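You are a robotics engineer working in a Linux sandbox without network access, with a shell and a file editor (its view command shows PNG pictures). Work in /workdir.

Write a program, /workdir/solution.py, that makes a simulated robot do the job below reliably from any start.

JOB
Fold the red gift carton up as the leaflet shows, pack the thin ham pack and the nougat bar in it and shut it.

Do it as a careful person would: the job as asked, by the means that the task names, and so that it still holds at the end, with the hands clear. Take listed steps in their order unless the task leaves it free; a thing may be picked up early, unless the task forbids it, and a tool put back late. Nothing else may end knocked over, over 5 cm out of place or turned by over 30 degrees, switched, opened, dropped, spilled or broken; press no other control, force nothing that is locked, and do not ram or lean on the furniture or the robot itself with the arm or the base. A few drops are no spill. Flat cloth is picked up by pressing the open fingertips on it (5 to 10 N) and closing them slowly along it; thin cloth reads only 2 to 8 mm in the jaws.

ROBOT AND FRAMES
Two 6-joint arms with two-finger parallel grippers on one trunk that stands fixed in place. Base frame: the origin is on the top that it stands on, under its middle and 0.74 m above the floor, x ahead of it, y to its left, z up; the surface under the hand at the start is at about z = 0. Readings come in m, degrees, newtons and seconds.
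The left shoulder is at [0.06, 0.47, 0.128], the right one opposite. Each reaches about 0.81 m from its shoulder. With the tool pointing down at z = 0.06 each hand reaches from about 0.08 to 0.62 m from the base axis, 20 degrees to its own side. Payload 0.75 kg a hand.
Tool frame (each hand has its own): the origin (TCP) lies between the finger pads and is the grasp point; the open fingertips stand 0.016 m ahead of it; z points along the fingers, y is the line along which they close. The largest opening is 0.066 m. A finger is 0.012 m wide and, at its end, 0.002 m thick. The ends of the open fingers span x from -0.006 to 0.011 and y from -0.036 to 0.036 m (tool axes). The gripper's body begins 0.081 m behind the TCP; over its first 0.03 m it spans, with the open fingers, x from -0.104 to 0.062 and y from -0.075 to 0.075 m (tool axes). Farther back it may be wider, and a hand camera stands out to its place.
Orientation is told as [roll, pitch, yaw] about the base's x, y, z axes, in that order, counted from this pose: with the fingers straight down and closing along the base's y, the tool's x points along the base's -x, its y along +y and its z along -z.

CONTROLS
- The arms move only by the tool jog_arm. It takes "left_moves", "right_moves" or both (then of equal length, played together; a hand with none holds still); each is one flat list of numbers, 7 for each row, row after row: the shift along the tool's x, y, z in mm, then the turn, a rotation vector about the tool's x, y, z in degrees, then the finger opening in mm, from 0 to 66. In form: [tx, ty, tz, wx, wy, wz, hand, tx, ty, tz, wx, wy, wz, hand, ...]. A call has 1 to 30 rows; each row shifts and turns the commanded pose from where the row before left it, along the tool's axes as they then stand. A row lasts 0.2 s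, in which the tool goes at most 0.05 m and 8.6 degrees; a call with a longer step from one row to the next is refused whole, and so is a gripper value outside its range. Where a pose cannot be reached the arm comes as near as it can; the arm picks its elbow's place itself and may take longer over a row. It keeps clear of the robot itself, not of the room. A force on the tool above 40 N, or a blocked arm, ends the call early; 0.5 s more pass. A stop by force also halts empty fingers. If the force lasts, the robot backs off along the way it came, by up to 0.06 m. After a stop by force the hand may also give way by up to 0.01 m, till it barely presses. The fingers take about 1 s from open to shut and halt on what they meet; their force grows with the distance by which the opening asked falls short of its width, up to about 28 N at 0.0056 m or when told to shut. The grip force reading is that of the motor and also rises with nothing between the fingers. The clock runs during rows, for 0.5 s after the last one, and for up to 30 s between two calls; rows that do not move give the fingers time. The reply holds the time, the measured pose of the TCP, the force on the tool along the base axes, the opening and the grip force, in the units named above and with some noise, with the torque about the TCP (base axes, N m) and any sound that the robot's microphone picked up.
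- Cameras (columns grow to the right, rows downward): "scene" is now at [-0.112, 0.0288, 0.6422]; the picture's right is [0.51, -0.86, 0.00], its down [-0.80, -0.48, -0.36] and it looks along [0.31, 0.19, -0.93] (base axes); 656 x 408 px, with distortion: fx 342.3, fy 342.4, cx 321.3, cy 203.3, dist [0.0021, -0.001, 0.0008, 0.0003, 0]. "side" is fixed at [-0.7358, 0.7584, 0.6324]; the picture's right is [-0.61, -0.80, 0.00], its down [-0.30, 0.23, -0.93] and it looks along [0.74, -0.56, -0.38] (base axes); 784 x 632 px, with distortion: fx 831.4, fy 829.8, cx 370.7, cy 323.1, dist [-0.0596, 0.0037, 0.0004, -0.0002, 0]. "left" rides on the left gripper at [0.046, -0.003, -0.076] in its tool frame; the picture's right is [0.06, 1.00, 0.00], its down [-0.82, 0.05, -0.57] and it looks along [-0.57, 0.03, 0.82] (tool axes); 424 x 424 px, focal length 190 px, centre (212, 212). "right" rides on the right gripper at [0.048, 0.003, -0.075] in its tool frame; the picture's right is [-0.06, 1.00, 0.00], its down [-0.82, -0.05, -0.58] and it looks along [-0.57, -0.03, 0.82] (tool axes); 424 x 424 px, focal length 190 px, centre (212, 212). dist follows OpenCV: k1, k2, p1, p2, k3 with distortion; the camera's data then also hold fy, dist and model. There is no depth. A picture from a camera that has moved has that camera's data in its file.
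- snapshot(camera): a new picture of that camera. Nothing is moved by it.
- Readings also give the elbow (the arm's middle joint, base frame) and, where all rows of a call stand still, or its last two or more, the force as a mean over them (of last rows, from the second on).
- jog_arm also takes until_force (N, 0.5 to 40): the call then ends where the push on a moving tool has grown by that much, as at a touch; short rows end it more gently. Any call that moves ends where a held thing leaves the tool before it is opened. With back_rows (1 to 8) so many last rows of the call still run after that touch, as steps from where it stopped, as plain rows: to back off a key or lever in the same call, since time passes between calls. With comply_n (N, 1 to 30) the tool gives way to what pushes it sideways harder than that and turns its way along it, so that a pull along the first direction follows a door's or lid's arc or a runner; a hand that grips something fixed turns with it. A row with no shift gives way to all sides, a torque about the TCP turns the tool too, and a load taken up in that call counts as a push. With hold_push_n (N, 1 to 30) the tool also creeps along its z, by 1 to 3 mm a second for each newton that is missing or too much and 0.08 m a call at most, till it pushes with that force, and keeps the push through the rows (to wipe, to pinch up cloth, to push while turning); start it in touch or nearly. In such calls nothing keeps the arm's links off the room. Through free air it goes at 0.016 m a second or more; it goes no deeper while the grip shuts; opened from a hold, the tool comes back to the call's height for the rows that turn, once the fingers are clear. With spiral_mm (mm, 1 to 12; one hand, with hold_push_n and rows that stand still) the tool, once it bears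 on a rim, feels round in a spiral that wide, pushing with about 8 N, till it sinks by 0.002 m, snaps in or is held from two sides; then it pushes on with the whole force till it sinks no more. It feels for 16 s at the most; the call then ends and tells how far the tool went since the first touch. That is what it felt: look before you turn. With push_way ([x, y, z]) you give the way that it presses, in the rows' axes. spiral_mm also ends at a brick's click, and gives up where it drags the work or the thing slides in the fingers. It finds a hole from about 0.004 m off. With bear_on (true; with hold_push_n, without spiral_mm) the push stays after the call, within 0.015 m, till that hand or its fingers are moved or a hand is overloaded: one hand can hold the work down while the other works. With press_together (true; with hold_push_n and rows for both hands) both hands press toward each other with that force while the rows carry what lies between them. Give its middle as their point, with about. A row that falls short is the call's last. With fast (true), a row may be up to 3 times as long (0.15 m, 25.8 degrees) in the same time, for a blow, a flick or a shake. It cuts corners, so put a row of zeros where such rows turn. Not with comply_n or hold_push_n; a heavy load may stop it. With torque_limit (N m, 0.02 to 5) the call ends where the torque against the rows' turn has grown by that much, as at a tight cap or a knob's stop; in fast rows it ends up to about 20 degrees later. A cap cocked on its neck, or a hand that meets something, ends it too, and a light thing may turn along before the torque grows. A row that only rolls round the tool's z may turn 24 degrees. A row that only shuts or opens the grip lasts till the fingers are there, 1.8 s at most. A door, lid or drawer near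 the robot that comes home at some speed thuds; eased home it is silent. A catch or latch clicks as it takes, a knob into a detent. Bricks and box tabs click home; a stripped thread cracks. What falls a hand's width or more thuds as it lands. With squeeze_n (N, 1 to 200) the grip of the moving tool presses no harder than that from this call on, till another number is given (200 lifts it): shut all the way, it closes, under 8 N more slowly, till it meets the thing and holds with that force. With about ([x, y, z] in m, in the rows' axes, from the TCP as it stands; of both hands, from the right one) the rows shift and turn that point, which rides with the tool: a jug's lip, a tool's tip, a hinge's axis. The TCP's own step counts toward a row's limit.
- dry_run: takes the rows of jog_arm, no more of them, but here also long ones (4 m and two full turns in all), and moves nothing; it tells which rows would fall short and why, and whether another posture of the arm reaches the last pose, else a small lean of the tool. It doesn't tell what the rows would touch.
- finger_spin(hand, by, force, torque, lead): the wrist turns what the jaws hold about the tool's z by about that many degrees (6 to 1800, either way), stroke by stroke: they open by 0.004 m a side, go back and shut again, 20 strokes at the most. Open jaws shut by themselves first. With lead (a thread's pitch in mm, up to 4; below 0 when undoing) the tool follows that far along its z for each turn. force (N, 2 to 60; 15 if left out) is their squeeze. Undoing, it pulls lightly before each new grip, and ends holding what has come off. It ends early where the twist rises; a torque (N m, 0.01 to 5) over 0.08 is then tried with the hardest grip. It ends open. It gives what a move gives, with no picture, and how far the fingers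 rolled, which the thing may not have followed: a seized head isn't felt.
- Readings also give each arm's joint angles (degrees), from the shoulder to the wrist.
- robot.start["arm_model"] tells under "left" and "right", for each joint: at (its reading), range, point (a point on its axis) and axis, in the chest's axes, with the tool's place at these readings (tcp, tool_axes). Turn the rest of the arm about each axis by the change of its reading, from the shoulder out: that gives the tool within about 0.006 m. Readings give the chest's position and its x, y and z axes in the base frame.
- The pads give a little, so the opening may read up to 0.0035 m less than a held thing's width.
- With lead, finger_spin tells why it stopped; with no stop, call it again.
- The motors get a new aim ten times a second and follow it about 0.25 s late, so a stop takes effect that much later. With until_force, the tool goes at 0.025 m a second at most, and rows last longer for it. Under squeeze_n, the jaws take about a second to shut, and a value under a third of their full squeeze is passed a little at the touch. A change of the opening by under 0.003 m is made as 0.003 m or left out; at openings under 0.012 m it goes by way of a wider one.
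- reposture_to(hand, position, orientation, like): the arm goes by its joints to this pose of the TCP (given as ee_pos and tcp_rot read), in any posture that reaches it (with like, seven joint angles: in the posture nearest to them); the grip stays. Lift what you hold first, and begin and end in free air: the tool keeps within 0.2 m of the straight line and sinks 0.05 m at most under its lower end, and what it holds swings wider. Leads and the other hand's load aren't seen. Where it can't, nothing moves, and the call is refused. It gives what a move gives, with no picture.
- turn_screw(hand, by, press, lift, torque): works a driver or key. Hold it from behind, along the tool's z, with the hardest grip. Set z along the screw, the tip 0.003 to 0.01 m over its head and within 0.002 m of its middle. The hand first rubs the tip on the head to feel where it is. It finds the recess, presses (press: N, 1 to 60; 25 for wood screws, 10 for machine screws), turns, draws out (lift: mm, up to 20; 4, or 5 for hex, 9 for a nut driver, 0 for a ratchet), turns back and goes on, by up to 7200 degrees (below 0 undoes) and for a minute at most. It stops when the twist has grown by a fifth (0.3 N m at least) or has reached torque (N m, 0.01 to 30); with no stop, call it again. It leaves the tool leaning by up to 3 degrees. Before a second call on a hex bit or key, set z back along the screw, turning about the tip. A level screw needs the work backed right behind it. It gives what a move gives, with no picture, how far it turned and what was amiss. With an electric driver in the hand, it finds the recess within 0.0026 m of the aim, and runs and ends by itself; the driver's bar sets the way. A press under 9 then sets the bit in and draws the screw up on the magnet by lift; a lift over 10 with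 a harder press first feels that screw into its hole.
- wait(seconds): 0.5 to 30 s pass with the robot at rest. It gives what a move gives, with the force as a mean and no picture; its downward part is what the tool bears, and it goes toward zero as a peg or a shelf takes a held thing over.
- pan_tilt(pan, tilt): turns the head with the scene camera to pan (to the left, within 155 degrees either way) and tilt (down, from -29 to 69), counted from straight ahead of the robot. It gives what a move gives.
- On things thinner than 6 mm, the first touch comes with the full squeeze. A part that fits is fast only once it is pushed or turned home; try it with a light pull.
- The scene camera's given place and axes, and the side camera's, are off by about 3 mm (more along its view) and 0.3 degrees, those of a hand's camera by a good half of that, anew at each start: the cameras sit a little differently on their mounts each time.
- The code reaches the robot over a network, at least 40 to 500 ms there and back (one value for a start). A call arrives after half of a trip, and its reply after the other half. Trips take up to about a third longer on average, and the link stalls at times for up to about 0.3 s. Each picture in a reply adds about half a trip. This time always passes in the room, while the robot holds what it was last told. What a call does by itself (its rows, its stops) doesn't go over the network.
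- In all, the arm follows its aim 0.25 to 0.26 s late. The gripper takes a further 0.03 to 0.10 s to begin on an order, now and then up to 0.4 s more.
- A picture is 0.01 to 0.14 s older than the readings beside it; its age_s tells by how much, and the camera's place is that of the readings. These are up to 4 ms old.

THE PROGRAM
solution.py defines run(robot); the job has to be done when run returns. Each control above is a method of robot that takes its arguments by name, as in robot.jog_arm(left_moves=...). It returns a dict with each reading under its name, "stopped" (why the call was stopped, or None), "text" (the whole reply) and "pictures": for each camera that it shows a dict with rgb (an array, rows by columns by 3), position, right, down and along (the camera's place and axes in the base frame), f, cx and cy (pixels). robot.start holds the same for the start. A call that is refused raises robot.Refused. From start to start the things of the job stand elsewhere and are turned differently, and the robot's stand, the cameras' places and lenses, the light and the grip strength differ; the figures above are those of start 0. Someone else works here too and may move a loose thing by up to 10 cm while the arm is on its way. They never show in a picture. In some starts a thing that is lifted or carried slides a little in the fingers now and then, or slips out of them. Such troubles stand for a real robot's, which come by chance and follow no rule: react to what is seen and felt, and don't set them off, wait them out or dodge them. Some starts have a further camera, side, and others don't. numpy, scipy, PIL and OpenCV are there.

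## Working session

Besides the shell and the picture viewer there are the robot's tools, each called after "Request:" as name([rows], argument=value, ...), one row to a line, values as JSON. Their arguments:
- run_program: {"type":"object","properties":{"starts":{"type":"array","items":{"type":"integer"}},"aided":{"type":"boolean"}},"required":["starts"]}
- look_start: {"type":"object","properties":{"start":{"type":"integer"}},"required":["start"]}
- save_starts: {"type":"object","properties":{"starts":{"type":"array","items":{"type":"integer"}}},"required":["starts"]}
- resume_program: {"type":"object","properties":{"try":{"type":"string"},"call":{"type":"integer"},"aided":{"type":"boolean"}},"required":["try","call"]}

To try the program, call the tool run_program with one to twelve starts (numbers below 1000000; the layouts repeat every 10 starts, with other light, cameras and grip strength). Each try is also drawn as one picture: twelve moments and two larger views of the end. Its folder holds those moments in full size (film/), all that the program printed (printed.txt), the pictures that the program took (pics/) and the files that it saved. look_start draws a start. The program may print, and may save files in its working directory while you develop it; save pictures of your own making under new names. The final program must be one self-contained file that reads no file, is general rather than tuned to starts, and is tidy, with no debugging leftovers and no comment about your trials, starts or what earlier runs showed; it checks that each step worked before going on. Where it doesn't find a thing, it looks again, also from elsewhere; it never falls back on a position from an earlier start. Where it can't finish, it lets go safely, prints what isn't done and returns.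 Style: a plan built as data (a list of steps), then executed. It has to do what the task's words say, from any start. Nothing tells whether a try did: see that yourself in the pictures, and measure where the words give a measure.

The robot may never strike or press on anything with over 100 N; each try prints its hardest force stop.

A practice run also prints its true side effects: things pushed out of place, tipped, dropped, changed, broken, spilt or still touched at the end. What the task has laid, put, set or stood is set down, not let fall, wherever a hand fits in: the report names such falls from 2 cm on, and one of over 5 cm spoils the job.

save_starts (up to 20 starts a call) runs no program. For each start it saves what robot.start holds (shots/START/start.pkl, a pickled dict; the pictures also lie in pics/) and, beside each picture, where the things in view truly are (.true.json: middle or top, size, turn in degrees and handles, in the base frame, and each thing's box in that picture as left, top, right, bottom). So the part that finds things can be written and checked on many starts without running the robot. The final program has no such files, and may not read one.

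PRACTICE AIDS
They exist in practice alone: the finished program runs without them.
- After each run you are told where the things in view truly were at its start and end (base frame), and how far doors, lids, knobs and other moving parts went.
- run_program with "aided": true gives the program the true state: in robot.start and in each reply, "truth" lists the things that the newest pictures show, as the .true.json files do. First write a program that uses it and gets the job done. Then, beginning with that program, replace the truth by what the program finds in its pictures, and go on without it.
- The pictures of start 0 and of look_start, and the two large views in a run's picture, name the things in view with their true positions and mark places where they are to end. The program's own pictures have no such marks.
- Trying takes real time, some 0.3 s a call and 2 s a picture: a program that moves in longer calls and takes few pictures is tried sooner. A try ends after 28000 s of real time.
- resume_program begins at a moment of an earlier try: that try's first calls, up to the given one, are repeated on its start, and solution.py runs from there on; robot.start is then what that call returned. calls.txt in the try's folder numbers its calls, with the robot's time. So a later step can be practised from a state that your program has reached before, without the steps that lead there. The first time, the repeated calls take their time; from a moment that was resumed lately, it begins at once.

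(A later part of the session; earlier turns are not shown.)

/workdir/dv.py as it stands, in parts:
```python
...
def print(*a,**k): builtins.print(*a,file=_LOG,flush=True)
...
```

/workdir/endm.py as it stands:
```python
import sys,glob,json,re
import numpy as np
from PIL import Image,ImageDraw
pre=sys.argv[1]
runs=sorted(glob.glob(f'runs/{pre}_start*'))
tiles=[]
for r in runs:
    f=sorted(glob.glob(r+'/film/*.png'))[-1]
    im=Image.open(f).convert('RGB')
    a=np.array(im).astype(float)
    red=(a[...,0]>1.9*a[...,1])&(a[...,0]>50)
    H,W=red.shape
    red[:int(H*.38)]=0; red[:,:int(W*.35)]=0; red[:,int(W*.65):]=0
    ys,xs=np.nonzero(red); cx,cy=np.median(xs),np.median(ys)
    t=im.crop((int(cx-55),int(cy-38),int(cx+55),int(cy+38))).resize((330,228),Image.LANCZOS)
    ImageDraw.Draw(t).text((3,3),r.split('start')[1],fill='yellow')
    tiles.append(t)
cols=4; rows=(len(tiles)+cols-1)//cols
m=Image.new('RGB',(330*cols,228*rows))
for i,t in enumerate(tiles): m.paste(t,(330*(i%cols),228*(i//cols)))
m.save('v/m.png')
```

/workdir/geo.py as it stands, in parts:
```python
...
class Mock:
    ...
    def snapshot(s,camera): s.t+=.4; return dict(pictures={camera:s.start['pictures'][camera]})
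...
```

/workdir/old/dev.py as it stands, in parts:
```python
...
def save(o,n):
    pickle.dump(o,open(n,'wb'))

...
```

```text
truly, at the end (base frame, m): red gift carton middle [0.306, -0.016, 0.002], turned -84.0 degrees; thin ham pack middle [0.31, -0.011, 0.012], turned -85.0 degrees; red gift carton inside top [0.31, -0.015, 0.003], turned -84.0 degrees; nougat bar middle [0.308, -0.015, 0.028], turned 95.0 degrees; barrel lid middle [0.31, -0.405, 0.014], turned -90.0 degrees; round nozzle middle [0.215, -0.438, 0.029], turned -90.0 degrees; sealing ring middle [0.31, -0.49, 0.005], turned -90.0 degrees; star nozzle middle [0.215, -0.503, 0.029], turned -90.0 degrees; red gift carton right wall top middle [0.315, -0.098, 0.054], turned to 93.7 degrees (shut 90.0, open 0.0); nozzle block middle [0.215, -0.533, 0.027], turned -90.0 degrees; red gift carton right outer wall middle [0.315, -0.101, 0.028], turned to 89.5 degrees (shut 90.0, open 0.0); nozzle holder middle [0.312, -0.572, 0.016], turned -80.0 degrees; red gift carton right inner wall middle [0.314, -0.094, 0.028], turned to 85.5 degrees (shut 90.0, open 0.0); flat nozzle middle [0.215, -0.568, 0.029], turned -90.0 degrees; red gift carton right back ear middle [0.339, -0.096, 0.026], turned to 89.3 degrees (shut 90.0, open 0.0); red gift carton right lid wing middle [0.315, -0.089, 0.034], turned to 92.7 degrees (shut 90.0, open 0.0)
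truly, parts that move: red gift carton right lid wing turns from 90 (shut) to 0 (open) degrees: 0 at the start, 0 to 158.6 on the way, 92.7 at the end; red gift carton lid turns from 90 (shut) to 0 (open) degrees: -0 at the start, -69.5 to 91.5 on the way, 91.5 at the end; red gift carton tuck flap turns from 90 (shut) to 0 (open) degrees: -0 at the start, -5.5 to 117.9 on the way, 88 at the end; red gift carton right back ear turns from 90 (shut) to 0 (open) degrees: 0 at the start, -1.1 to 156.5 on the way, 89.3 at the end; red gift carton back wall turns from 90 (shut) to 0 (open) degrees: -0 at the start, -0 to 91.5 on the way, 91.4 at the end; red gift carton left lid wing turns from 90 (shut) to 0 (open) degrees: 0 at the start, 0 to 162.8 on the way, 94.9 at the end; red gift carton right outer wall turns from 90 (shut) to 0 (open) degrees: -0 at the start, -0 to 90.5 on the way, 89.5 at the end; red gift carton right wall top turns from 90 (shut) to 0 (open) degrees: -0 at the start, -0 to 94.8 on the way, 93.7 at the end
The carton is folded, packed and shut.

start 7182: the program ran to its end; ended at 1198 s after 494 calls; force stops 0; side effects: none; picture: runs/089_start7182/film.png
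truly, at the start (base frame, m): red gift carton middle [0.17, 0.224, 0.002], turned -43.0 degrees; thin ham pack middle [0.202, 0.451, 0.009], turned 166.0 degrees; red gift carton inside top [0.173, 0.227, 0.003], turned -43.0 degrees; nougat bar middle [0.043, -0.119, 0.008], turned -24.0 degrees; red gift carton right inner wall middle [0.295, 0.106, 0.002], turned to -0.0 degrees (shut 90.0, open 0.0); red gift carton right wall top middle [0.274, 0.126, 0.002], turned to -0.0 degrees (shut 90.0, open 0.0); red gift carton right front ear middle [0.197, 0.105, 0.002], turned to -0.0 degrees (shut 90.0, open 0.0); red gift carton right outer wall middle [0.252, 0.147, 0.002], turned to -0.0 degrees (shut 90.0, open 0.0); red gift carton tuck flap middle [0.309, 0.372, 0.002], turned to -0.0 degrees (shut 90.0, open 0.0); red gift carton right back ear middle [0.29, 0.204, 0.002], turned to 0.0 degrees (shut 90.0, open 0.0); red gift carton lid middle [0.265, 0.325, 0.002], turned to -0.0 degrees (shut 90.0, open 0.0); red gift carton right lid wing middle [0.333, 0.26, 0.002], turned to 0.0 degrees (shut 90.0, open 0.0); red gift carton front wall middle [0.122, 0.173, 0.002], turned to 0.0 degrees (shut 90.0, open 0.0); red gift carton left lid wing middle [0.197, 0.388, 0.002], turned to 0.0 degrees (shut 90.0, open 0.0); red gift carton back wall middle [0.218, 0.275, 0.002], turned to -0.0 degrees (shut 90.0, open 0.0); gift box leaflet middle [0.611, 0.295, 0.133], turned -78.0 degrees
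truly, at the end (base frame, m): red gift carton middle [0.305, -0.014, 0.002], turned -85.0 degrees; thin ham pack middle [0.308, -0.019, 0.012], turned 95.0 degrees; red gift carton inside top [0.309, -0.014, 0.003], turned -85.0 degrees; nougat bar middle [0.309, -0.014, 0.028], turned -85.0 degrees; barrel lid middle [0.31, -0.405, 0.014], turned -90.0 degrees; round nozzle middle [0.215, -0.438, 0.029], turned -90.0 degrees; sealing ring middle [0.31, -0.49, 0.005], turned -90.0 degrees; star nozzle middle [0.215, -0.503, 0.029], turned -90.0 degrees; nozzle block middle [0.215, -0.533, 0.027], turned -90.0 degrees; red gift carton right wall top middle [0.313, -0.096, 0.054], turned to 93.2 degrees (shut 90.0, open 0.0); nozzle holder middle [0.312, -0.572, 0.016], turned -80.0 degrees; red gift carton right outer wall middle [0.313, -0.1, 0.028], turned to 89.5 degrees (shut 90.0, open 0.0); flat nozzle middle [0.215, -0.568, 0.029], turned -90.0 degrees; red gift carton right front ear middle [0.287, -0.099, 0.027], turned to 89.3 degrees (shut 90.0, open 0.0); red gift carton right inner wall middle [0.312, -0.093, 0.028], turned to 86.0 degrees (shut 90.0, open 0.0); red gift carton right back ear middle [0.337, -0.094, 0.026], turned to 89.3 degrees (shut 90.0, open 0.0)
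truly, parts that move: red gift carton right inner wall turns from 90 (shut) to 0 (open) degrees: -0 at the start, -0 to 109.7 on the way, 86 at the end; red gift carton right wall top turns from 90 (shut) to 0 (open) degrees: -0 at the start, -0.1 to 95.2 on the way, 93.2 at the end; red gift carton right front ear turns from 90 (shut) to 0 (open) degrees: -0 at the start, -23.6 to 156.3 on the way, 89.3 at the end; red gift carton right outer wall turns from 90 (shut) to 0 (open) degrees: -0 at the start, -0 to 90.5 on the way, 89.5 at the end; red gift carton tuck flap turns from 90 (shut) to 0 (open) degrees: -0 at the start, -5.1 to 114.3 on the way, 88 at the end; red gift carton right back ear turns from 90 (shut) to 0 (open) degrees: 0 at the start, -1.2 to 154.4 on the way, 89.3 at the end; red gift carton lid turns from 90 (shut) to 0 (open) degrees: -0 at the start, -71.2 to 91.5 on the way, 91.5 at the end; red gift carton right lid wing turns from 90 (shut) to 0 (open) degrees: 0 at the start, -0.1 to 158.2 on the way, 92.1 at the end
Attempt 1 to pack the nougat failed: a move ended early (stopped in row 2 (right hand): the held thing left the tool).
The carton is folded, packed and shut.

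start 8183: the program ran to its end; ended at 1282 s after 484 calls; force stops 0; side effects: none; picture: runs/089_start8183/film.png
truly, at the start (base frame, m): red gift carton middle [0.29, 0.275, 0.002], turned -149.0 degrees; thin ham pack middle [0.204, 0.503, 0.009], turned -162.0 degrees; red gift carton inside top [0.292, 0.271, 0.003], turned -149.0 degrees; nougat bar middle [0.098, -0.103, 0.008], turned 176.0 degrees; barrel lid middle [0.31, -0.405, 0.014], turned -90.0 degrees; sealing ring middle [0.31, -0.49, 0.005], turned -90.0 degrees; nozzle holder middle [0.312, -0.572, 0.016], turned -80.0 degrees; round nozzle middle [0.215, -0.437, 0.029], turned -90.0 degrees; star nozzle middle [0.215, -0.502, 0.029], turned -90.0 degrees; nozzle block middle [0.215, -0.532, 0.027], turned -90.0 degrees; flat nozzle middle [0.215, -0.567, 0.029], turned -90.0 degrees; red gift carton left front ear middle [0.34, 0.386, 0.002], turned to -0.0 degrees (shut 90.0, open 0.0); red gift carton front wall middle [0.253, 0.334, 0.002], turned to 0.0 degrees (shut 90.0, open 0.0); red gift carton left outer wall middle [0.386, 0.333, 0.002], turned to -0.0 degrees (shut 90.0, open 0.0); red gift carton left wall top middle [0.411, 0.349, 0.002], turned to -0.0 degrees (shut 90.0, open 0.0); red gift carton left inner wall middle [0.436, 0.364, 0.002], turned to -0.0 degrees (shut 90.0, open 0.0)
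truly, at the end (base frame, m): red gift carton middle [0.305, -0.006, 0.002], turned -85.0 degrees; thin ham pack middle [0.309, -0.012, 0.012], turned 94.0 degrees; red gift carton inside top [0.309, -0.005, 0.003], turned -85.0 degrees; nougat bar middle [0.307, -0.007, 0.028], turned -85.0 degrees; barrel lid middle [0.31, -0.405, 0.014], turned -90.0 degrees; round nozzle middle [0.215, -0.437, 0.029], turned -90.0 degrees; sealing ring middle [0.31, -0.49, 0.005], turned -90.0 degrees; star nozzle middle [0.215, -0.502, 0.029], turned -90.0 degrees; nozzle block middle [0.215, -0.532, 0.027], turned -90.0 degrees; red gift carton right wall top middle [0.312, -0.088, 0.054], turned to 93.2 degrees (shut 90.0, open 0.0); nozzle holder middle [0.312, -0.572, 0.016], turned -80.0 degrees; flat nozzle middle [0.215, -0.567, 0.029], turned -90.0 degrees; red gift carton left wall top middle [0.298, 0.077, 0.054], turned to 93.7 degrees (shut 90.0, open 0.0); red gift carton right outer wall middle [0.312, -0.091, 0.028], turned to 89.5 degrees (shut 90.0, open 0.0); red gift carton right front ear middle [0.286, -0.09, 0.027], turned to 89.3 degrees (shut 90.0, open 0.0); red gift carton right back ear middle [0.336, -0.086, 0.026], turned to 89.3 degrees (shut 90.0, open 0.0)
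truly, parts that move: red gift carton left front ear turns from 90 (shut) to 0 (open) degrees: -0 at the start, -21.9 to 158 on the way, 89.3 at the end; red gift carton front wall turns from 90 (shut) to 0 (open) degrees: 0 at the start, 0 to 144 on the way, 89 at the end; red gift carton left outer wall turns from 90 (shut) to 0 (open) degrees: -0 at the start, -0.2 to 90.6 on the way, 89.5 at the end; red gift carton left wall top turns from 90 (shut) to 0 (open) degrees: -0 at the start, -0.1 to 99.3 on the way, 93.7 at the end; red gift carton left inner wall turns from 90 (shut) to 0 (open) degrees: -0 at the start, -0 to 107.1 on the way, 85.5 at the end; red gift carton back wall turns from 90 (shut) to 0 (open) degrees: -0 at the start, -0 to 91.5 on the way, 91.4 at the end; red gift carton left back ear turns from 90 (shut) to 0 (open) degrees: 0 at the start, -4.4 to 156.1 on the way, 89.3 at the end; red gift carton right front ear turns from 90 (shut) to 0 (open) degrees: -0 at the start, -21.9 to 154.9 on the way, 89.3 at the end
The carton is folded, packed and shut.

start 9186: the program ran to its end; ended at 1370 s after 470 calls; force stops 0; side effects: none; picture: runs/089_start9186/film.png
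truly, at the start (base frame, m): red gift carton middle [0.283, 0.25, 0.002], turned -109.0 degrees; thin ham pack middle [0.204, 0.546, 0.009], turned -33.0 degrees; red gift carton inside top [0.287, 0.249, 0.003], turned -109.0 degrees; nougat bar middle [0.314, -0.084, 0.008], turned -78.0 degrees; red gift carton right inner wall middle [0.227, 0.088, 0.002], turned to -0.0 degrees (shut 90.0, open 0.0); red gift carton right wall top middle [0.237, 0.116, 0.002], turned to -0.0 degrees (shut 90.0, open 0.0); red gift carton right back ear middle [0.315, 0.133, 0.002], turned to 0.0 degrees (shut 90.0, open 0.0); red gift carton right outer wall middle [0.246, 0.144, 0.002], turned to -0.0 degrees (shut 90.0, open 0.0); red gift carton right lid wing middle [0.383, 0.117, 0.002], turned to 0.0 degrees (shut 90.0, open 0.0); red gift carton left inner wall middle [0.339, 0.412, 0.002], turned to -0.0 degrees (shut 90.0, open 0.0); gift box leaflet middle [0.6, 0.357, 0.133], turned -83.0 degrees; red gift carton left wall top middle [0.329, 0.385, 0.002], turned to -0.0 degrees (shut 90.0, open 0.0); red gift carton left back ear middle [0.38, 0.324, 0.002], turned to 0.0 degrees (shut 90.0, open 0.0); red gift carton left outer wall middle [0.32, 0.357, 0.002], turned to -0.0 degrees (shut 90.0, open 0.0); red gift carton right front ear middle [0.185, 0.177, 0.002], turned to -0.0 degrees (shut 90.0, open 0.0); red gift carton left lid wing middle [0.444, 0.294, 0.002], turned to 0.0 degrees (shut 90.0, open 0.0)
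truly, at the end (base frame, m): red gift carton middle [0.3, -0.015, 0.002], turned -84.0 degrees; thin ham pack middle [0.302, -0.011, 0.012], turned -84.0 degrees; red gift carton inside top [0.303, -0.015, 0.003], turned -84.0 degrees; nougat bar middle [0.303, -0.017, 0.028], turned -85.0 degrees; barrel lid middle [0.31, -0.355, 0.014], turned -90.0 degrees; round nozzle middle [0.215, -0.388, 0.029], turned -90.0 degrees; sealing ring middle [0.31, -0.44, 0.005], turned -90.0 degrees; star nozzle middle [0.215, -0.453, 0.029], turned -90.0 degrees; nozzle block middle [0.215, -0.483, 0.027], turned -90.0 degrees; nozzle holder middle [0.312, -0.522, 0.016], turned -80.0 degrees; flat nozzle middle [0.215, -0.518, 0.029], turned -90.0 degrees; red gift carton right wall top middle [0.308, -0.098, 0.054], turned to 94.0 degrees (shut 90.0, open 0.0); red gift carton right outer wall middle [0.308, -0.101, 0.028], turned to 89.5 degrees (shut 90.0, open 0.0); red gift carton right front ear middle [0.282, -0.1, 0.027], turned to 89.3 degrees (shut 90.0, open 0.0); red gift carton right inner wall middle [0.307, -0.094, 0.028], turned to 85.2 degrees (shut 90.0, open 0.0); red gift carton right back ear middle [0.332, -0.095, 0.026], turned to 89.3 degrees (shut 90.0, open 0.0)
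truly, parts that move: red gift carton right inner wall turns from 90 (shut) to 0 (open) degrees: -0 at the start, -0 to 109.5 on the way, 85.2 at the end; red gift carton right wall top turns from 90 (shut) to 0 (open) degrees: -0 at the start, -0 to 95.2 on the way, 94 at the end; red gift carton right back ear turns from 90 (shut) to 0 (open) degrees: 0 at the start, -1.1 to 156.7 on the way, 89.3 at the end; red gift carton right outer wall turns from 90 (shut) to 0 (open) degrees: -0 at the start, -0 to 90.5 on the way, 89.5 at the end; red gift carton right lid wing turns from 90 (shut) to 0 (open) degrees: 0 at the start, -0.1 to 157.3 on the way, 92.2 at the end; red gift carton left inner wall turns from 90 (shut) to 0 (open) degrees: -0 at the start, -0 to 108.8 on the way, 85.2 at the end; red gift carton left wall top turns from 90 (shut) to 0 (open) degrees: -0 at the start, -0.1 to 98.9 on the way, 94 at the end; red gift carton left back ear turns from 90 (shut) to 0 (open) degrees: 0 at the start, -4.4 to 158.9 on the way, 89.3 at the end
The carton is folded, packed and shut.

start 10187: the program ran to its end; ended at 1231 s after 480 calls; force stops 0; side effects: none; picture: runs/089_start10187/film.png
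truly, at the start (base frame, m): red gift carton middle [0.333, 0.192, 0.002], turned -67.0 degrees; thin ham pack middle [0.123, 0.2, 0.009], turned -159.0 degrees; red gift carton inside top [0.336, 0.194, 0.003], turned -67.0 degrees; nougat bar middle [0.215, -0.08, 0.008], turned 19.0 degrees; barrel lid middle [0.31, -0.405, 0.014], turned -90.0 degrees; sealing ring middle [0.31, -0.49, 0.005], turned -90.0 degrees; nozzle holder middle [0.312, -0.572, 0.016], turned -80.0 degrees; round nozzle middle [0.215, -0.437, 0.029], turned -90.0 degrees; star nozzle middle [0.215, -0.502, 0.029], turned -90.0 degrees; red gift carton left inner wall middle [0.265, 0.35, 0.002], turned to -0.0 degrees (shut 90.0, open 0.0); nozzle block middle [0.215, -0.532, 0.027], turned -90.0 degrees; flat nozzle middle [0.215, -0.567, 0.029], turned -90.0 degrees; red gift carton left wall top middle [0.276, 0.323, 0.002], turned to -0.0 degrees (shut 90.0, open 0.0); red gift carton left back ear middle [0.355, 0.312, 0.002], turned to 0.0 degrees (shut 90.0, open 0.0); red gift carton left outer wall middle [0.288, 0.295, 0.002], turned to -0.0 degrees (shut 90.0, open 0.0); red gift carton left lid wing middle [0.423, 0.332, 0.002], turned to 0.0 degrees (shut 90.0, open 0.0)
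truly, at the end (base frame, m): red gift carton middle [0.307, -0.013, 0.002], turned -88.0 degrees; thin ham pack middle [0.31, -0.008, 0.012], turned -88.0 degrees; nougat bar middle [0.311, -0.012, 0.028], turned 92.0 degrees; barrel lid middle [0.31, -0.405, 0.014], turned -90.0 degrees; round nozzle middle [0.215, -0.437, 0.029], turned -90.0 degrees; sealing ring middle [0.31, -0.49, 0.005], turned -90.0 degrees; star nozzle middle [0.215, -0.502, 0.029], turned -90.0 degrees; red gift carton right wall top middle [0.311, -0.096, 0.054], turned to 92.7 degrees (shut 90.0, open 0.0); nozzle block middle [0.215, -0.532, 0.027], turned -90.0 degrees; red gift carton right outer wall middle [0.311, -0.099, 0.028], turned to 89.5 degrees (shut 90.0, open 0.0); nozzle holder middle [0.312, -0.572, 0.016], turned -80.0 degrees; red gift carton right back ear middle [0.335, -0.095, 0.026], turned to 89.3 degrees (shut 90.0, open 0.0); red gift carton right front ear middle [0.285, -0.097, 0.027], turned to 89.3 degrees (shut 90.0, open 0.0); red gift carton right inner wall middle [0.31, -0.092, 0.029], turned to 86.5 degrees (shut 90.0, open 0.0); red gift carton right lid wing middle [0.312, -0.087, 0.034], turned to 92.3 degrees (shut 90.0, open 0.0); flat nozzle middle [0.215, -0.567, 0.029], turned -90.0 degrees
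truly, parts that move: red gift carton left inner wall turns from 90 (shut) to 0 (open) degrees: -0 at the start, -0 to 107.7 on the way, 85.5 at the end; red gift carton left wall top turns from 90 (shut) to 0 (open) degrees: -0 at the start, -0 to 98.9 on the way, 93.7 at the end; red gift carton left back ear turns from 90 (shut) to 0 (open) degrees: 0 at the start, -4.3 to 157.9 on the way, 89.3 at the end; red gift carton left outer wall turns from 90 (shut) to 0 (open) degrees: -0 at the start, -0.2 to 90.5 on the way, 89.5 at the end; red gift carton left lid wing turns from 90 (shut) to 0 (open) degrees: 0 at the start, 0 to 162.7 on the way, 93 at the end; red gift carton left front ear turns from 90 (shut) to 0 (open) degrees: -0 at the start, -20.8 to 155.4 on the way, 89.3 at the end; red gift carton back wall turns from 90 (shut) to 0 (open) degrees: -0 at the start, -0 to 91.5 on the way, 91.4 at the end; red gift carton front wall turns from 90 (shut) to 0 (open) degrees: 0 at the start, 0 to 143.6 on the way, 89 at the end
Attempt 1 to lift the right end flap failed: the right wall top stands at 10 degrees.
The carton is folded, packed and shut.

start 11188: the program ran to its end; ended at 1177 s after 468 calls; force stops 0; side effects: none; picture: runs/089_start11188/film.png
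truly, at the start (base frame, m): red gift carton middle [0.207, 0.173, 0.002], turned -80.0 degrees; thin ham pack middle [0.275, 0.417, 0.009], turned -148.0 degrees; red gift carton inside top [0.211, 0.174, 0.003], turned -80.0 degrees; nougat bar middle [0.198, -0.099, 0.008], turned 151.0 degrees; red gift carton right inner wall middle [0.238, 0.004, 0.002], turned to -0.0 degrees (shut 90.0, open 0.0); red gift carton right wall top middle [0.233, 0.033, 0.002], turned to -0.0 degrees (shut 90.0, open 0.0); red gift carton right outer wall middle [0.228, 0.062, 0.002], turned to -0.0 degrees (shut 90.0, open 0.0); red gift carton right back ear middle [0.293, 0.086, 0.002], turned to 0.0 degrees (shut 90.0, open 0.0); red gift carton right lid wing middle [0.36, 0.106, 0.002], turned to 0.0 degrees (shut 90.0, open 0.0); red gift carton right front ear middle [0.158, 0.062, 0.002], turned to -0.0 degrees (shut 90.0, open 0.0); red gift carton left lid wing middle [0.327, 0.289, 0.002], turned to 0.0 degrees (shut 90.0, open 0.0); red gift carton back wall middle [0.276, 0.186, 0.002], turned to -0.0 degrees (shut 90.0, open 0.0); red gift carton left back ear middle [0.257, 0.284, 0.002], turned to 0.0 degrees (shut 90.0, open 0.0); red gift carton lid middle [0.344, 0.198, 0.002], turned to -0.0 degrees (shut 90.0, open 0.0); red gift carton left inner wall middle [0.177, 0.342, 0.002], turned to -0.0 degrees (shut 90.0, open 0.0); red gift carton front wall middle [0.139, 0.161, 0.002], turned to 0.0 degrees (shut 90.0, open 0.0)
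truly, at the end (base frame, m): red gift carton middle [0.307, -0.013, 0.002], turned -86.0 degrees; thin ham pack middle [0.31, -0.018, 0.012], turned 93.0 degrees; red gift carton inside top [0.311, -0.013, 0.003], turned -86.0 degrees; nougat bar middle [0.309, -0.013, 0.028], turned 94.0 degrees; barrel lid middle [0.31, -0.505, 0.014], turned -90.0 degrees; round nozzle middle [0.215, -0.538, 0.029], turned -90.0 degrees; red gift carton right wall top middle [0.312, -0.096, 0.054], turned to 93.8 degrees (shut 90.0, open 0.0); red gift carton right outer wall middle [0.312, -0.099, 0.028], turned to 89.5 degrees (shut 90.0, open 0.0); red gift carton right front ear middle [0.287, -0.097, 0.027], turned to 89.3 degrees (shut 90.0, open 0.0); red gift carton right inner wall middle [0.312, -0.092, 0.028], turned to 85.4 degrees (shut 90.0, open 0.0); red gift carton right back ear middle [0.337, -0.094, 0.026], turned to 89.3 degrees (shut 90.0, open 0.0); red gift carton right lid wing middle [0.313, -0.087, 0.034], turned to 91.9 degrees (shut 90.0, open 0.0); red gift carton left wall top middle [0.301, 0.069, 0.054], turned to 93.5 degrees (shut 90.0, open 0.0); sealing ring middle [0.31, -0.59, 0.005], turned -90.0 degrees; red gift carton left outer wall middle [0.301, 0.073, 0.028], turned to 89.5 degrees (shut 90.0, open 0.0); red gift carton left back ear middle [0.326, 0.071, 0.026], turned to 89.3 degrees (shut 90.0, open 0.0)
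truly, parts that move: red gift carton right inner wall turns from 90 (shut) to 0 (open) degrees: -0 at the start, -0 to 109.4 on the way, 85.4 at the end; red gift carton right wall top turns from 90 (shut) to 0 (open) degrees: -0 at the start, -0.1 to 94.8 on the way, 93.8 at the end; red gift carton right outer wall turns from 90 (shut) to 0 (open) degrees: -0 at the start, -0 to 90.5 on the way, 89.5 at the end; red gift carton right back ear turns from 90 (shut) to 0 (open) degrees: 0 at the start, -1.1 to 158.6 on the way, 89.3 at the end; red gift carton right lid wing turns from 90 (shut) to 0 (open) degrees: 0 at the start, -0.1 to 158.4 on the way, 91.9 at the end; red gift carton right front ear turns from 90 (shut) to 0 (open) degrees: -0 at the start, -20.9 to 157 on the way, 89.3 at the end; red gift carton left lid wing turns from 90 (shut) to 0 (open) degrees: 0 at the start, -0.1 to 161.6 on the way, 94.4 at the end; red gift carton back wall turns from 90 (shut) to 0 (open) degrees: -0 at the start, -0 to 91.5 on the way, 91.4 at the end
The carton is folded, packed and shut.

start 12189: the program ran to its end; ended at 1327 s after 530 calls; force stops 1, the hardest at 40 N; side effects: none; picture: runs/089_start12189/film.png
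truly, at the start (base frame, m): red gift carton middle [0.306, 0.181, 0.002], turned 121.0 degrees; thin ham pack middle [0.32, 0.498, 0.009], turned 95.0 degrees; red gift carton inside top [0.302, 0.179, 0.003], turned 121.0 degrees; nougat bar middle [0.31, -0.115, 0.008], turned -114.0 degrees; sealing ring middle [0.31, -0.49, 0.005], turned -90.0 degrees; barrel lid middle [0.31, -0.405, 0.014], turned -90.0 degrees; nozzle holder middle [0.312, -0.572, 0.016], turned -80.0 degrees; star nozzle middle [0.215, -0.502, 0.029], turned -90.0 degrees; round nozzle middle [0.215, -0.437, 0.029], turned -90.0 degrees; nozzle block middle [0.215, -0.532, 0.027], turned -90.0 degrees; flat nozzle middle [0.215, -0.567, 0.029], turned -90.0 degrees; red gift carton right inner wall middle [0.218, 0.328, 0.002], turned to -0.0 degrees (shut 90.0, open 0.0); red gift carton right front ear middle [0.313, 0.302, 0.002], turned to -0.0 degrees (shut 90.0, open 0.0); red gift carton right wall top middle [0.233, 0.303, 0.002], turned to -0.0 degrees (shut 90.0, open 0.0); red gift carton right outer wall middle [0.248, 0.277, 0.002], turned to -0.0 degrees (shut 90.0, open 0.0); red gift carton right back ear middle [0.195, 0.232, 0.002], turned to 0.0 degrees (shut 90.0, open 0.0)
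truly, at the end (base frame, m): red gift carton middle [0.306, -0.007, 0.002], turned -83.0 degrees; thin ham pack middle [0.309, -0.002, 0.012], turned -84.0 degrees; red gift carton inside top [0.31, -0.007, 0.003], turned -83.0 degrees; nougat bar middle [0.309, -0.008, 0.028], turned -84.0 degrees; barrel lid middle [0.31, -0.405, 0.014], turned -90.0 degrees; round nozzle middle [0.215, -0.437, 0.029], turned -90.0 degrees; sealing ring middle [0.31, -0.49, 0.005], turned -90.0 degrees; star nozzle middle [0.215, -0.502, 0.029], turned -90.0 degrees; red gift carton right wall top middle [0.316, -0.089, 0.054], turned to 93.7 degrees (shut 90.0, open 0.0); nozzle block middle [0.215, -0.532, 0.027], turned -90.0 degrees; red gift carton right outer wall middle [0.316, -0.093, 0.028], turned to 89.5 degrees (shut 90.0, open 0.0); nozzle holder middle [0.312, -0.572, 0.016], turned -80.0 degrees; red gift carton right front ear middle [0.29, -0.092, 0.027], turned to 89.3 degrees (shut 90.0, open 0.0); red gift carton right inner wall middle [0.315, -0.085, 0.028], turned to 85.5 degrees (shut 90.0, open 0.0); flat nozzle middle [0.215, -0.567, 0.029], turned -90.0 degrees; red gift carton right back ear middle [0.34, -0.086, 0.026], turned to 89.3 degrees (shut 90.0, open 0.0)
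truly, parts that move: red gift carton right inner wall turns from 90 (shut) to 0 (open) degrees: -0 at the start, -0 to 109.5 on the way, 85.5 at the end; red gift carton right front ear turns from 90 (shut) to 0 (open) degrees: -0 at the start, -22.3 to 152.9 on the way, 89.3 at the end; red gift carton right wall top turns from 90 (shut) to 0 (open) degrees: -0 at the start, -0.1 to 95.3 on the way, 93.7 at the end; red gift carton right outer wall turns from 90 (shut) to 0 (open) degrees: -0 at the start, -0 to 90.5 on the way, 89.5 at the end; red gift carton right back ear turns from 90 (shut) to 0 (open) degrees: 0 at the start, -1.1 to 154.9 on the way, 89.3 at the end; red gift carton front wall turns from 90 (shut) to 0 (open) degrees: 0 at the start, 0 to 144.2 on the way, 89 at the end; red gift carton back wall turns from 90 (shut) to 0 (open) degrees: -0 at the start, -0 to 91.5 on the way, 91.4 at the end; red gift carton right lid wing turns from 90 (shut) to 0 (open) degrees: 0 at the start, -0.1 to 157.9 on the way, 92.2 at the end
Attempt 1 to slide the blank between the arms failed: a move ended early (out of reach).
Attempt 1 to lift the left end flap failed: a move ended early (stopped in row 12 (left hand): the force on the tool passed its limit at 40 N (the readings are from after the stop)).
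The carton is folded, packed and shut.
```

```bash
cd /workdir && python endm.py 089; cmp solution.py keep/solution_088.py && echo same
```

```text
same
```

View /workdir/v/m.png

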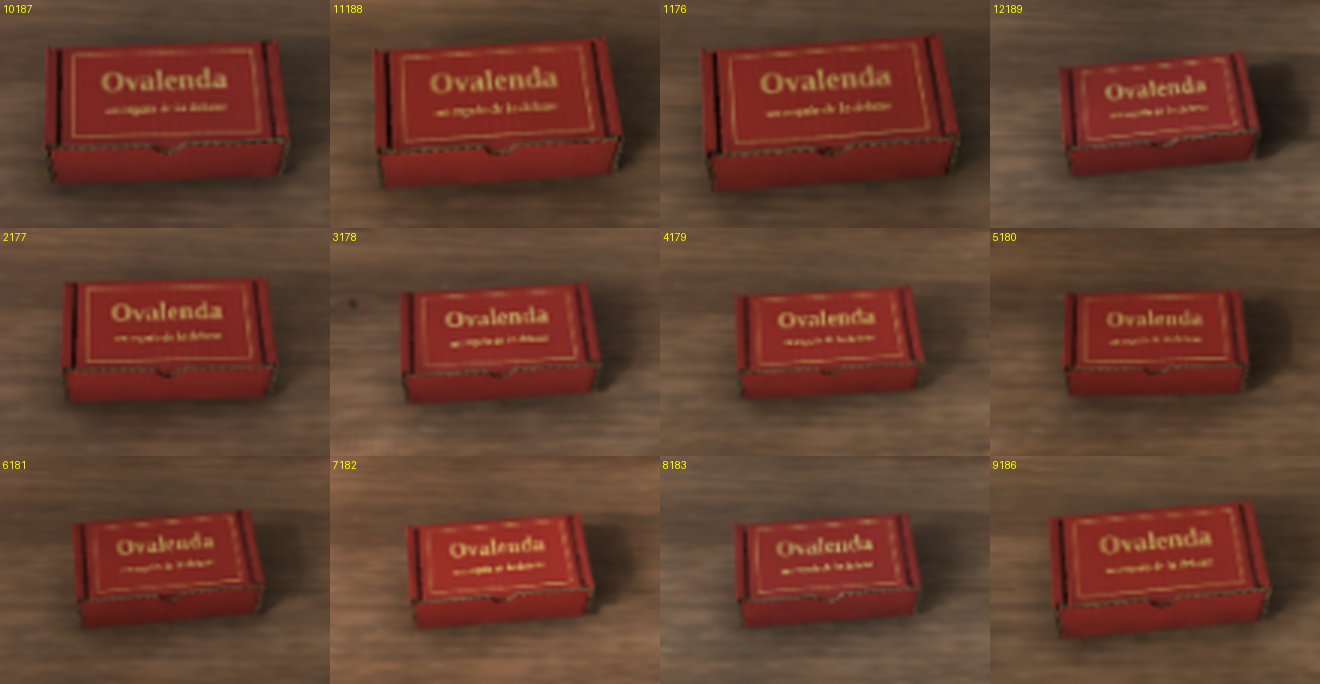

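```bash
cd /workdir && R=runs/089_start12189; grep -n "reposture_to" $R/calls.txt | awk -F: '{print $2}' | awk 'NR>1 && $1==p+1{print prev; print $0} {p=$1; prev=$0}' | head -20; echo; cat $R/printed.txt; ls $R/film; ls $R/pics | grep png | wc -l; ls $R/pics | grep png | head -12
```

```text
2 2.2 s reposture_to
3 3.1 s reposture_to
89 234.6 s reposture_to
90 235.4 s reposture_to
343 917.9 s reposture_to
344 918.7 s reposture_to
377 998.2 s reposture_to
378 999.0 s reposture_to

Attempt 1 to slide the blank between the arms failed: a move ended early (out of reach).
Attempt 1 to lift the left end flap failed: a move ended early (stopped in row 12 (left hand): the force on the tool passed its limit at 40 N (the readings are from after the stop)).
The carton is folded, packed and shut.
00_0s.png
01_172s.png
02_553s.png
03_728s.png
04_832s.png
05_907s.png
06_1036s.png
07_1102s.png
08_1141s.png
09_1176s.png
10_1253s.png
11_1327s.png
127
000_left.png
000_right.png
000_scene.png
000_side.png
010_scene.png
011_scene.png
013_left.png
016_left.png
019_left.png
022_left.png
026_left.png
033_right.png
```

```bash
cd /workdir && R=runs/089_start12189; sed -n 366,392p $R/calls.txt; ls $R/pics | grep png | awk -F_ '$1>385 && $1<430'; cat $R/pics/$(ls $R/pics | grep json | awk -F_ '$1>385' | head -1) | head -c 600
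```

```text
366 973.3 s reposture_to
367 973.5 s snapshot
368 975.5 s jog_arm
369 977.5 s jog_arm
370 977.7 s snapshot
371 982.2 s jog_arm
372 986.1 s jog_arm
373 989.0 s jog_arm
374 992.9 s jog_arm
375 994.4 s jog_arm
376 997.2 s jog_arm
377 998.2 s reposture_to
378 999.0 s reposture_to
379 999.9 s jog_arm
380 1001.2 s jog_arm
381 1003.5 s jog_arm
382 1004.5 s jog_arm
383 1007.4 s jog_arm
384 1009.7 s jog_arm
385 1012.3 s jog_arm
386 1019.0 s jog_arm
387 1021.9 s jog_arm
388 1022.7 s reposture_to
389 1022.9 s snapshot
390 1025.6 s jog_arm
391 1030.0 s jog_arm
392 1030.9 s reposture_to
391_scene.png
394_scene.png
400_scene.png
404_scene.png
407_scene.png
426_scene.png
{"position": [-0.0911, -0.0001, 0.6539], "right": [-0.001, -1.0, 0.0], "down": [-0.8484, 0.0008, -0.5293], "along": [0.5293, -0.0005, -0.8484], "f": 269.2, "cx": 321.3, "cy": 203.3, "fy": 269.3, "dist": [0.0021, -0.001, 0.0008, 0.0003, 0], "model": "radial", "age_s": 0.04}
```

```bash
cd /workdir && R=runs/089_start12189; sed -n 300,420p $R/calls.txt | awk '{printf "%s:%s:%s  ", $1,$2,substr($4,1,4)} END{print ""}' | fold -w 200; ls $R/pics | grep png | awk -F_ '$1>320 && $1<460' | tr '\n' ' '
```

```text
300:810.4:jog_  301:817.1:jog_  302:818.5:jog_  303:819.4:repo  304:819.6:snap  305:822.5:jog_  306:825.3:jog_  307:826.2:repo  308:830.7:jog_  309:831.6:repo  310:831.7:snap  311:834.6:jog_  312:836.
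5:jog_  313:836.7:snap  314:844.9:jog_  315:846.0:jog_  316:848.7:jog_  317:849.9:jog_  318:854.8:wait  319:859.7:jog_  320:863.9:jog_  321:864.8:repo  322:865.0:snap  323:865.4:snap  324:865.7:snap  
325:872.0:jog_  326:875.8:jog_  327:879.1:wait  328:882.0:jog_  329:885.2:jog_  330:886.3:repo  331:886.4:snap  332:886.8:snap  333:892.5:jog_  334:896.0:jog_  335:899.4:wait  336:902.4:jog_  337:905.
4:jog_  338:906.3:repo  339:906.4:snap  340:906.8:snap  341:913.7:jog_  342:917.0:jog_  343:917.9:repo  344:918.7:repo  345:920.4:jog_  346:922.0:jog_  347:926.9:jog_  348:927.8:repo  349:930.6:jog_  
350:935.1:jog_  351:936.0:repo  352:940.3:jog_  353:941.1:repo  354:941.3:snap  355:944.2:jog_  356:946.1:jog_  357:946.3:snap  358:953.8:jog_  359:955.3:jog_  360:959.0:jog_  361:962.1:wait  362:964.
5:jog_  363:964.6:snap  364:968.0:jog_  365:972.5:jog_  366:973.3:repo  367:973.5:snap  368:975.5:jog_  369:977.5:jog_  370:977.7:snap  371:982.2:jog_  372:986.1:jog_  373:989.0:jog_  374:992.9:jog_  
375:994.4:jog_  376:997.2:jog_  377:998.2:repo  378:999.0:repo  379:999.9:jog_  380:1001.2:jog_  381:1003.5:jog_  382:1004.5:jog_  383:1007.4:jog_  384:1009.7:jog_  385:1012.3:jog_  386:1019.0:jog_  3
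87:1021.9:jog_  388:1022.7:repo  389:1022.9:snap  390:1025.6:jog_  391:1030.0:jog_  392:1030.9:repo  393:1031.0:snap  394:1034.0:jog_  395:1035.8:jog_  396:1036.0:snap  397:1041.2:jog_  398:1044.1:jog
_  399:1046.7:jog_  400:1052.0:wait  401:1054.2:jog_  402:1057.7:jog_  403:1058.6:repo  404:1058.8:snap  405:1062.3:jog_  406:1066.8:jog_  407:1067.7:repo  408:1073.3:jog_  409:1074.2:repo  410:1074.3
:snap  411:1077.2:jog_  412:1079.1:jog_  413:1079.3:snap  414:1084.2:jog_  415:1087.0:jog_  416:1089.6:jog_  417:1094.9:wait  418:1097.2:jog_  419:1100.5:jog_  420:1101.4:repo  
322_scene.png 325_scene.png 341_scene.png 347_scene.png 350_scene.png 359_scene.png 360_scene.png 361_scene.png 368_scene.png 369_scene.png 376_scene.png 377_scene.png 391_scene.png 394_scene.png 400_scene.png 404_scene.png 407_scene.png 426_scene.png 430_scene.png 433_scene.png 441_scene.png 447_scene.png 450_scene.png 458_scene.png 
```

```bash
cd /workdir && cat > solution.py <<'E'
def run(robot):
    print(robot.start["text"])
    for cam in ("left", "side", "scene"):
        robot.snapshot(camera=cam)
E
```

```text
(no output)
```

Request:
resume_program(try="089_start12189", call=342)

```text
start 12189: the program ran to its end; ended at 918 s after 3 calls; force stops 1, the hardest at 40 N; side effects: gift is still touched; picture: runs/090_start12189/film.png
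truly, at the start (base frame, m): red gift carton middle [0.306, 0.181, 0.002], turned 121.0 degrees; thin ham pack middle [0.32, 0.498, 0.009], turned 95.0 degrees; red gift carton inside top [0.302, 0.179, 0.003], turned 121.0 degrees; nougat bar middle [0.31, -0.115, 0.008], turned -114.0 degrees; sealing ring middle [0.31, -0.49, 0.005], turned -90.0 degrees; barrel lid middle [0.31, -0.405, 0.014], turned -90.0 degrees; nozzle holder middle [0.312, -0.572, 0.016], turned -80.0 degrees; star nozzle middle [0.215, -0.502, 0.029], turned -90.0 degrees; round nozzle middle [0.215, -0.437, 0.029], turned -90.0 degrees; nozzle block middle [0.215, -0.532, 0.027], turned -90.0 degrees; flat nozzle middle [0.215, -0.567, 0.029], turned -90.0 degrees; red gift carton right inner wall middle [0.218, 0.328, 0.002], turned to -0.0 degrees (shut 90.0, open 0.0); red gift carton right front ear middle [0.313, 0.302, 0.002], turned to -0.0 degrees (shut 90.0, open 0.0); red gift carton right wall top middle [0.233, 0.303, 0.002], turned to -0.0 degrees (shut 90.0, open 0.0); red gift carton right outer wall middle [0.248, 0.277, 0.002], turned to -0.0 degrees (shut 90.0, open 0.0); red gift carton right back ear middle [0.195, 0.232, 0.002], turned to 0.0 degrees (shut 90.0, open 0.0)
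truly, at the end (base frame, m): red gift carton middle [0.303, 0.003, 0.002], turned -85.0 degrees; thin ham pack middle [0.32, 0.498, 0.009], turned 95.0 degrees; red gift carton inside top [0.307, 0.003, 0.003], turned -85.0 degrees; nougat bar middle [0.089, -0.252, 0.008], turned -89.0 degrees; red gift carton left inner wall middle [0.287, 0.173, 0.003], turned to 0.0 degrees (shut 90.0, open 0.0); red gift carton back wall middle [0.347, 0.007, 0.028], turned to 89.2 degrees (shut 90.0, open 0.0); red gift carton front wall middle [0.26, -0.001, 0.028], turned to 90.1 degrees (shut 90.0, open 0.0); red gift carton left wall top middle [0.29, 0.145, 0.002], turned to 0.1 degrees (shut 90.0, open 0.0); red gift carton right inner wall middle [0.311, -0.076, 0.03], turned to 97.7 degrees (shut 90.0, open 0.0); red gift carton right back ear middle [0.336, -0.077, 0.027], turned to 89.3 degrees (shut 90.0, open 0.0); red gift carton right outer wall middle [0.311, -0.083, 0.028], turned to 89.5 degrees (shut 90.0, open 0.0); red gift carton left outer wall middle [0.292, 0.115, 0.002], turned to 0.7 degrees (shut 90.0, open 0.0); red gift carton right wall top middle [0.311, -0.08, 0.055], turned to 81.5 degrees (shut 90.0, open 0.0); red gift carton lid middle [0.356, 0.008, 0.096], turned to -10.8 degrees (shut 90.0, open 0.0); red gift carton left back ear middle [0.321, 0.087, 0.027], turned to 90.9 degrees (shut 90.0, open 0.0); red gift carton left front ear middle [0.27, 0.082, 0.026], turned to 90.1 degrees (shut 90.0, open 0.0)
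truly, parts that move: red gift carton right inner wall turns from 90 (shut) to 0 (open) degrees: -0 at the start, -0 to 109.5 on the way, 97.7 at the end; red gift carton right front ear turns from 90 (shut) to 0 (open) degrees: -0 at the start, -22.3 to 152.9 on the way, 89.3 at the end; red gift carton right wall top turns from 90 (shut) to 0 (open) degrees: -0 at the start, -0.1 to 90.1 on the way, 81.5 at the end; red gift carton right outer wall turns from 90 (shut) to 0 (open) degrees: -0 at the start, -0 to 89.8 on the way, 89.5 at the end; red gift carton right back ear turns from 90 (shut) to 0 (open) degrees: 0 at the start, -1.1 to 154.9 on the way, 89.3 at the end; red gift carton front wall turns from 90 (shut) to 0 (open) degrees: 0 at the start, 0 to 144.2 on the way, 90.1 at the end; red gift carton back wall turns from 90 (shut) to 0 (open) degrees: -0 at the start, -0 to 89.2 on the way, 89.2 at the end; red gift carton right lid wing turns from 90 (shut) to 0 (open) degrees: 0 at the start, -0.1 to 0.2 on the way, -0 at the end
time_s: 917.0
left_ee_pos: [0.2741, 0.1929, 0.0167]
left_tcp_rot: [-5.6, 1.1, 5.6]
left_wrist_force: [1.1, -1.2, 1.8]
left_wrist_torque: [-0.06, -0.06, 0.0]
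left_gripper_width: 0.0524
left_gripper_force: 0.0
left_joint angles: [50.0, 9.9, 0.0, 121.3, 5.9, 44.9, 51.5]
left_elbow: [0.1311, 0.385, 0.413]
right_ee_pos: [0.3047, -0.0089, 0.019]
right_tcp_rot: [-8.9, 21.5, -177.0]
right_wrist_force: [-0.2, -1.8, 5.9]
right_wrist_torque: [0.0, 0.02, 0.01]
right_gripper_width: 0.0
right_gripper_force: 25.3
right_joint angles: [67.8, 30.4, 0.0, 90.5, -22.4, 43.5, -102.7]
right_elbow: [0.1369, -0.2819, 0.3569]
left joints allow a turn about the tool's z of: [220.0, -120.0]
chest position: [-0.0, -0.0002, 0.1279]
chest axes: [[1.0, -0.0001, 0.0001], [0.0001, 1.0, 0.0], [-0.0001, 0.0, 1.0]]
head pan, tilt: [-0.1, 58.0]
stops so far: 1, the hardest at 40 N
stopped in row 12 (left hand): the force on the tool passed its limit at 40 N (the readings are from after the stop); the commanded pose is now the measured one
```

```bash
cd /workdir && cp keep/solution_088.py solution.py && cmp solution.py runs/089_start12189/solution.py && echo restored; ls -d runs/09*; ls runs/090*/pics
```

```text
restored
runs/090_start12189
394_left.json
394_left.png
395_side.json
395_side.png
396_scene.json
396_scene.png
```

```bash
cd /workdir && python -c "
from PIL import Image
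a=Image.open('runs/090_start12189/pics/394_left.png').convert('RGB');b=Image.open('runs/090_start12189/pics/395_side.png').convert('RGB')
m=Image.new('RGB',(424+784,632));m.paste(a,(0,0));m.paste(b,(424,0));m.save('v/m.png')"
```

```text
(no output)
```

View /workdir/v/m.png

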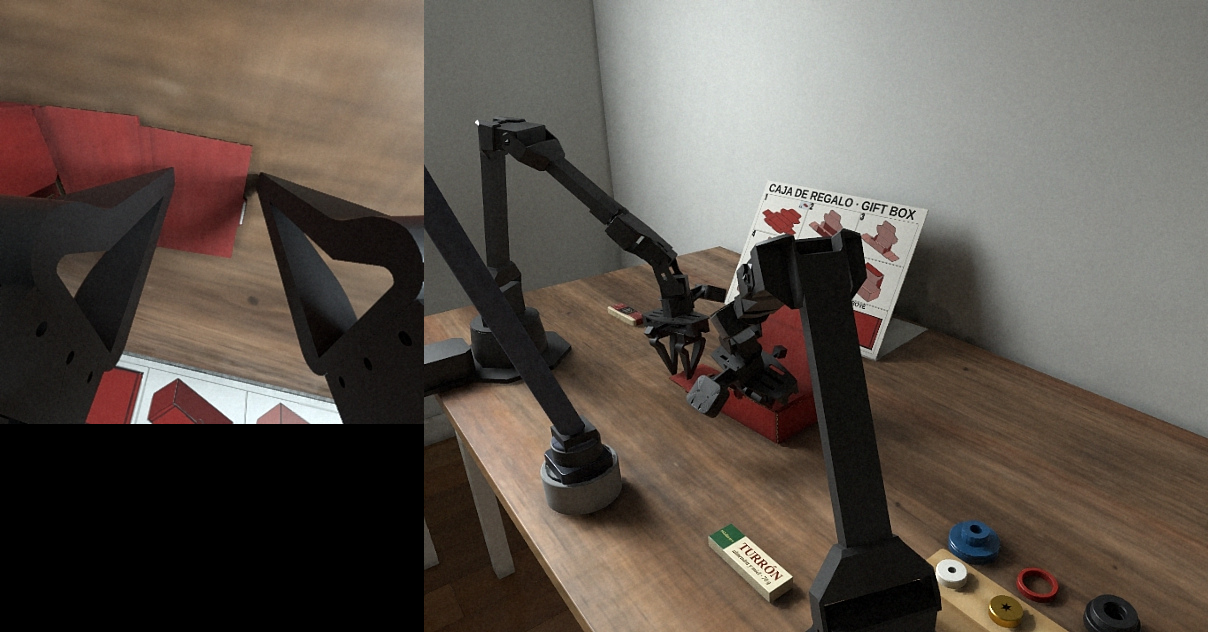

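```bash
cd /workdir && cmp solution.py runs/088_start164/solution.py && cmp solution.py runs/089_start12189/solution.py && python -c "import ast;ast.parse(open('solution.py').read());print('final file in place')" && cat runs/08[89]_start*/printed.txt | sed 's/ failed.*//' | sort | uniq -c
```

```text
final file in place
      1 Attempt 1 to lift the left end flap
      5 Attempt 1 to lift the right end flap
      2 Attempt 1 to pack the ham
      2 Attempt 1 to pack the nougat
      1 Attempt 1 to put the ham pack aside
      1 Attempt 1 to put the nougat bar aside
      4 Attempt 1 to slide the blank between the arms
      1 Attempt 2 to lift the right end flap
     24 The carton is folded, packed and shut.
```

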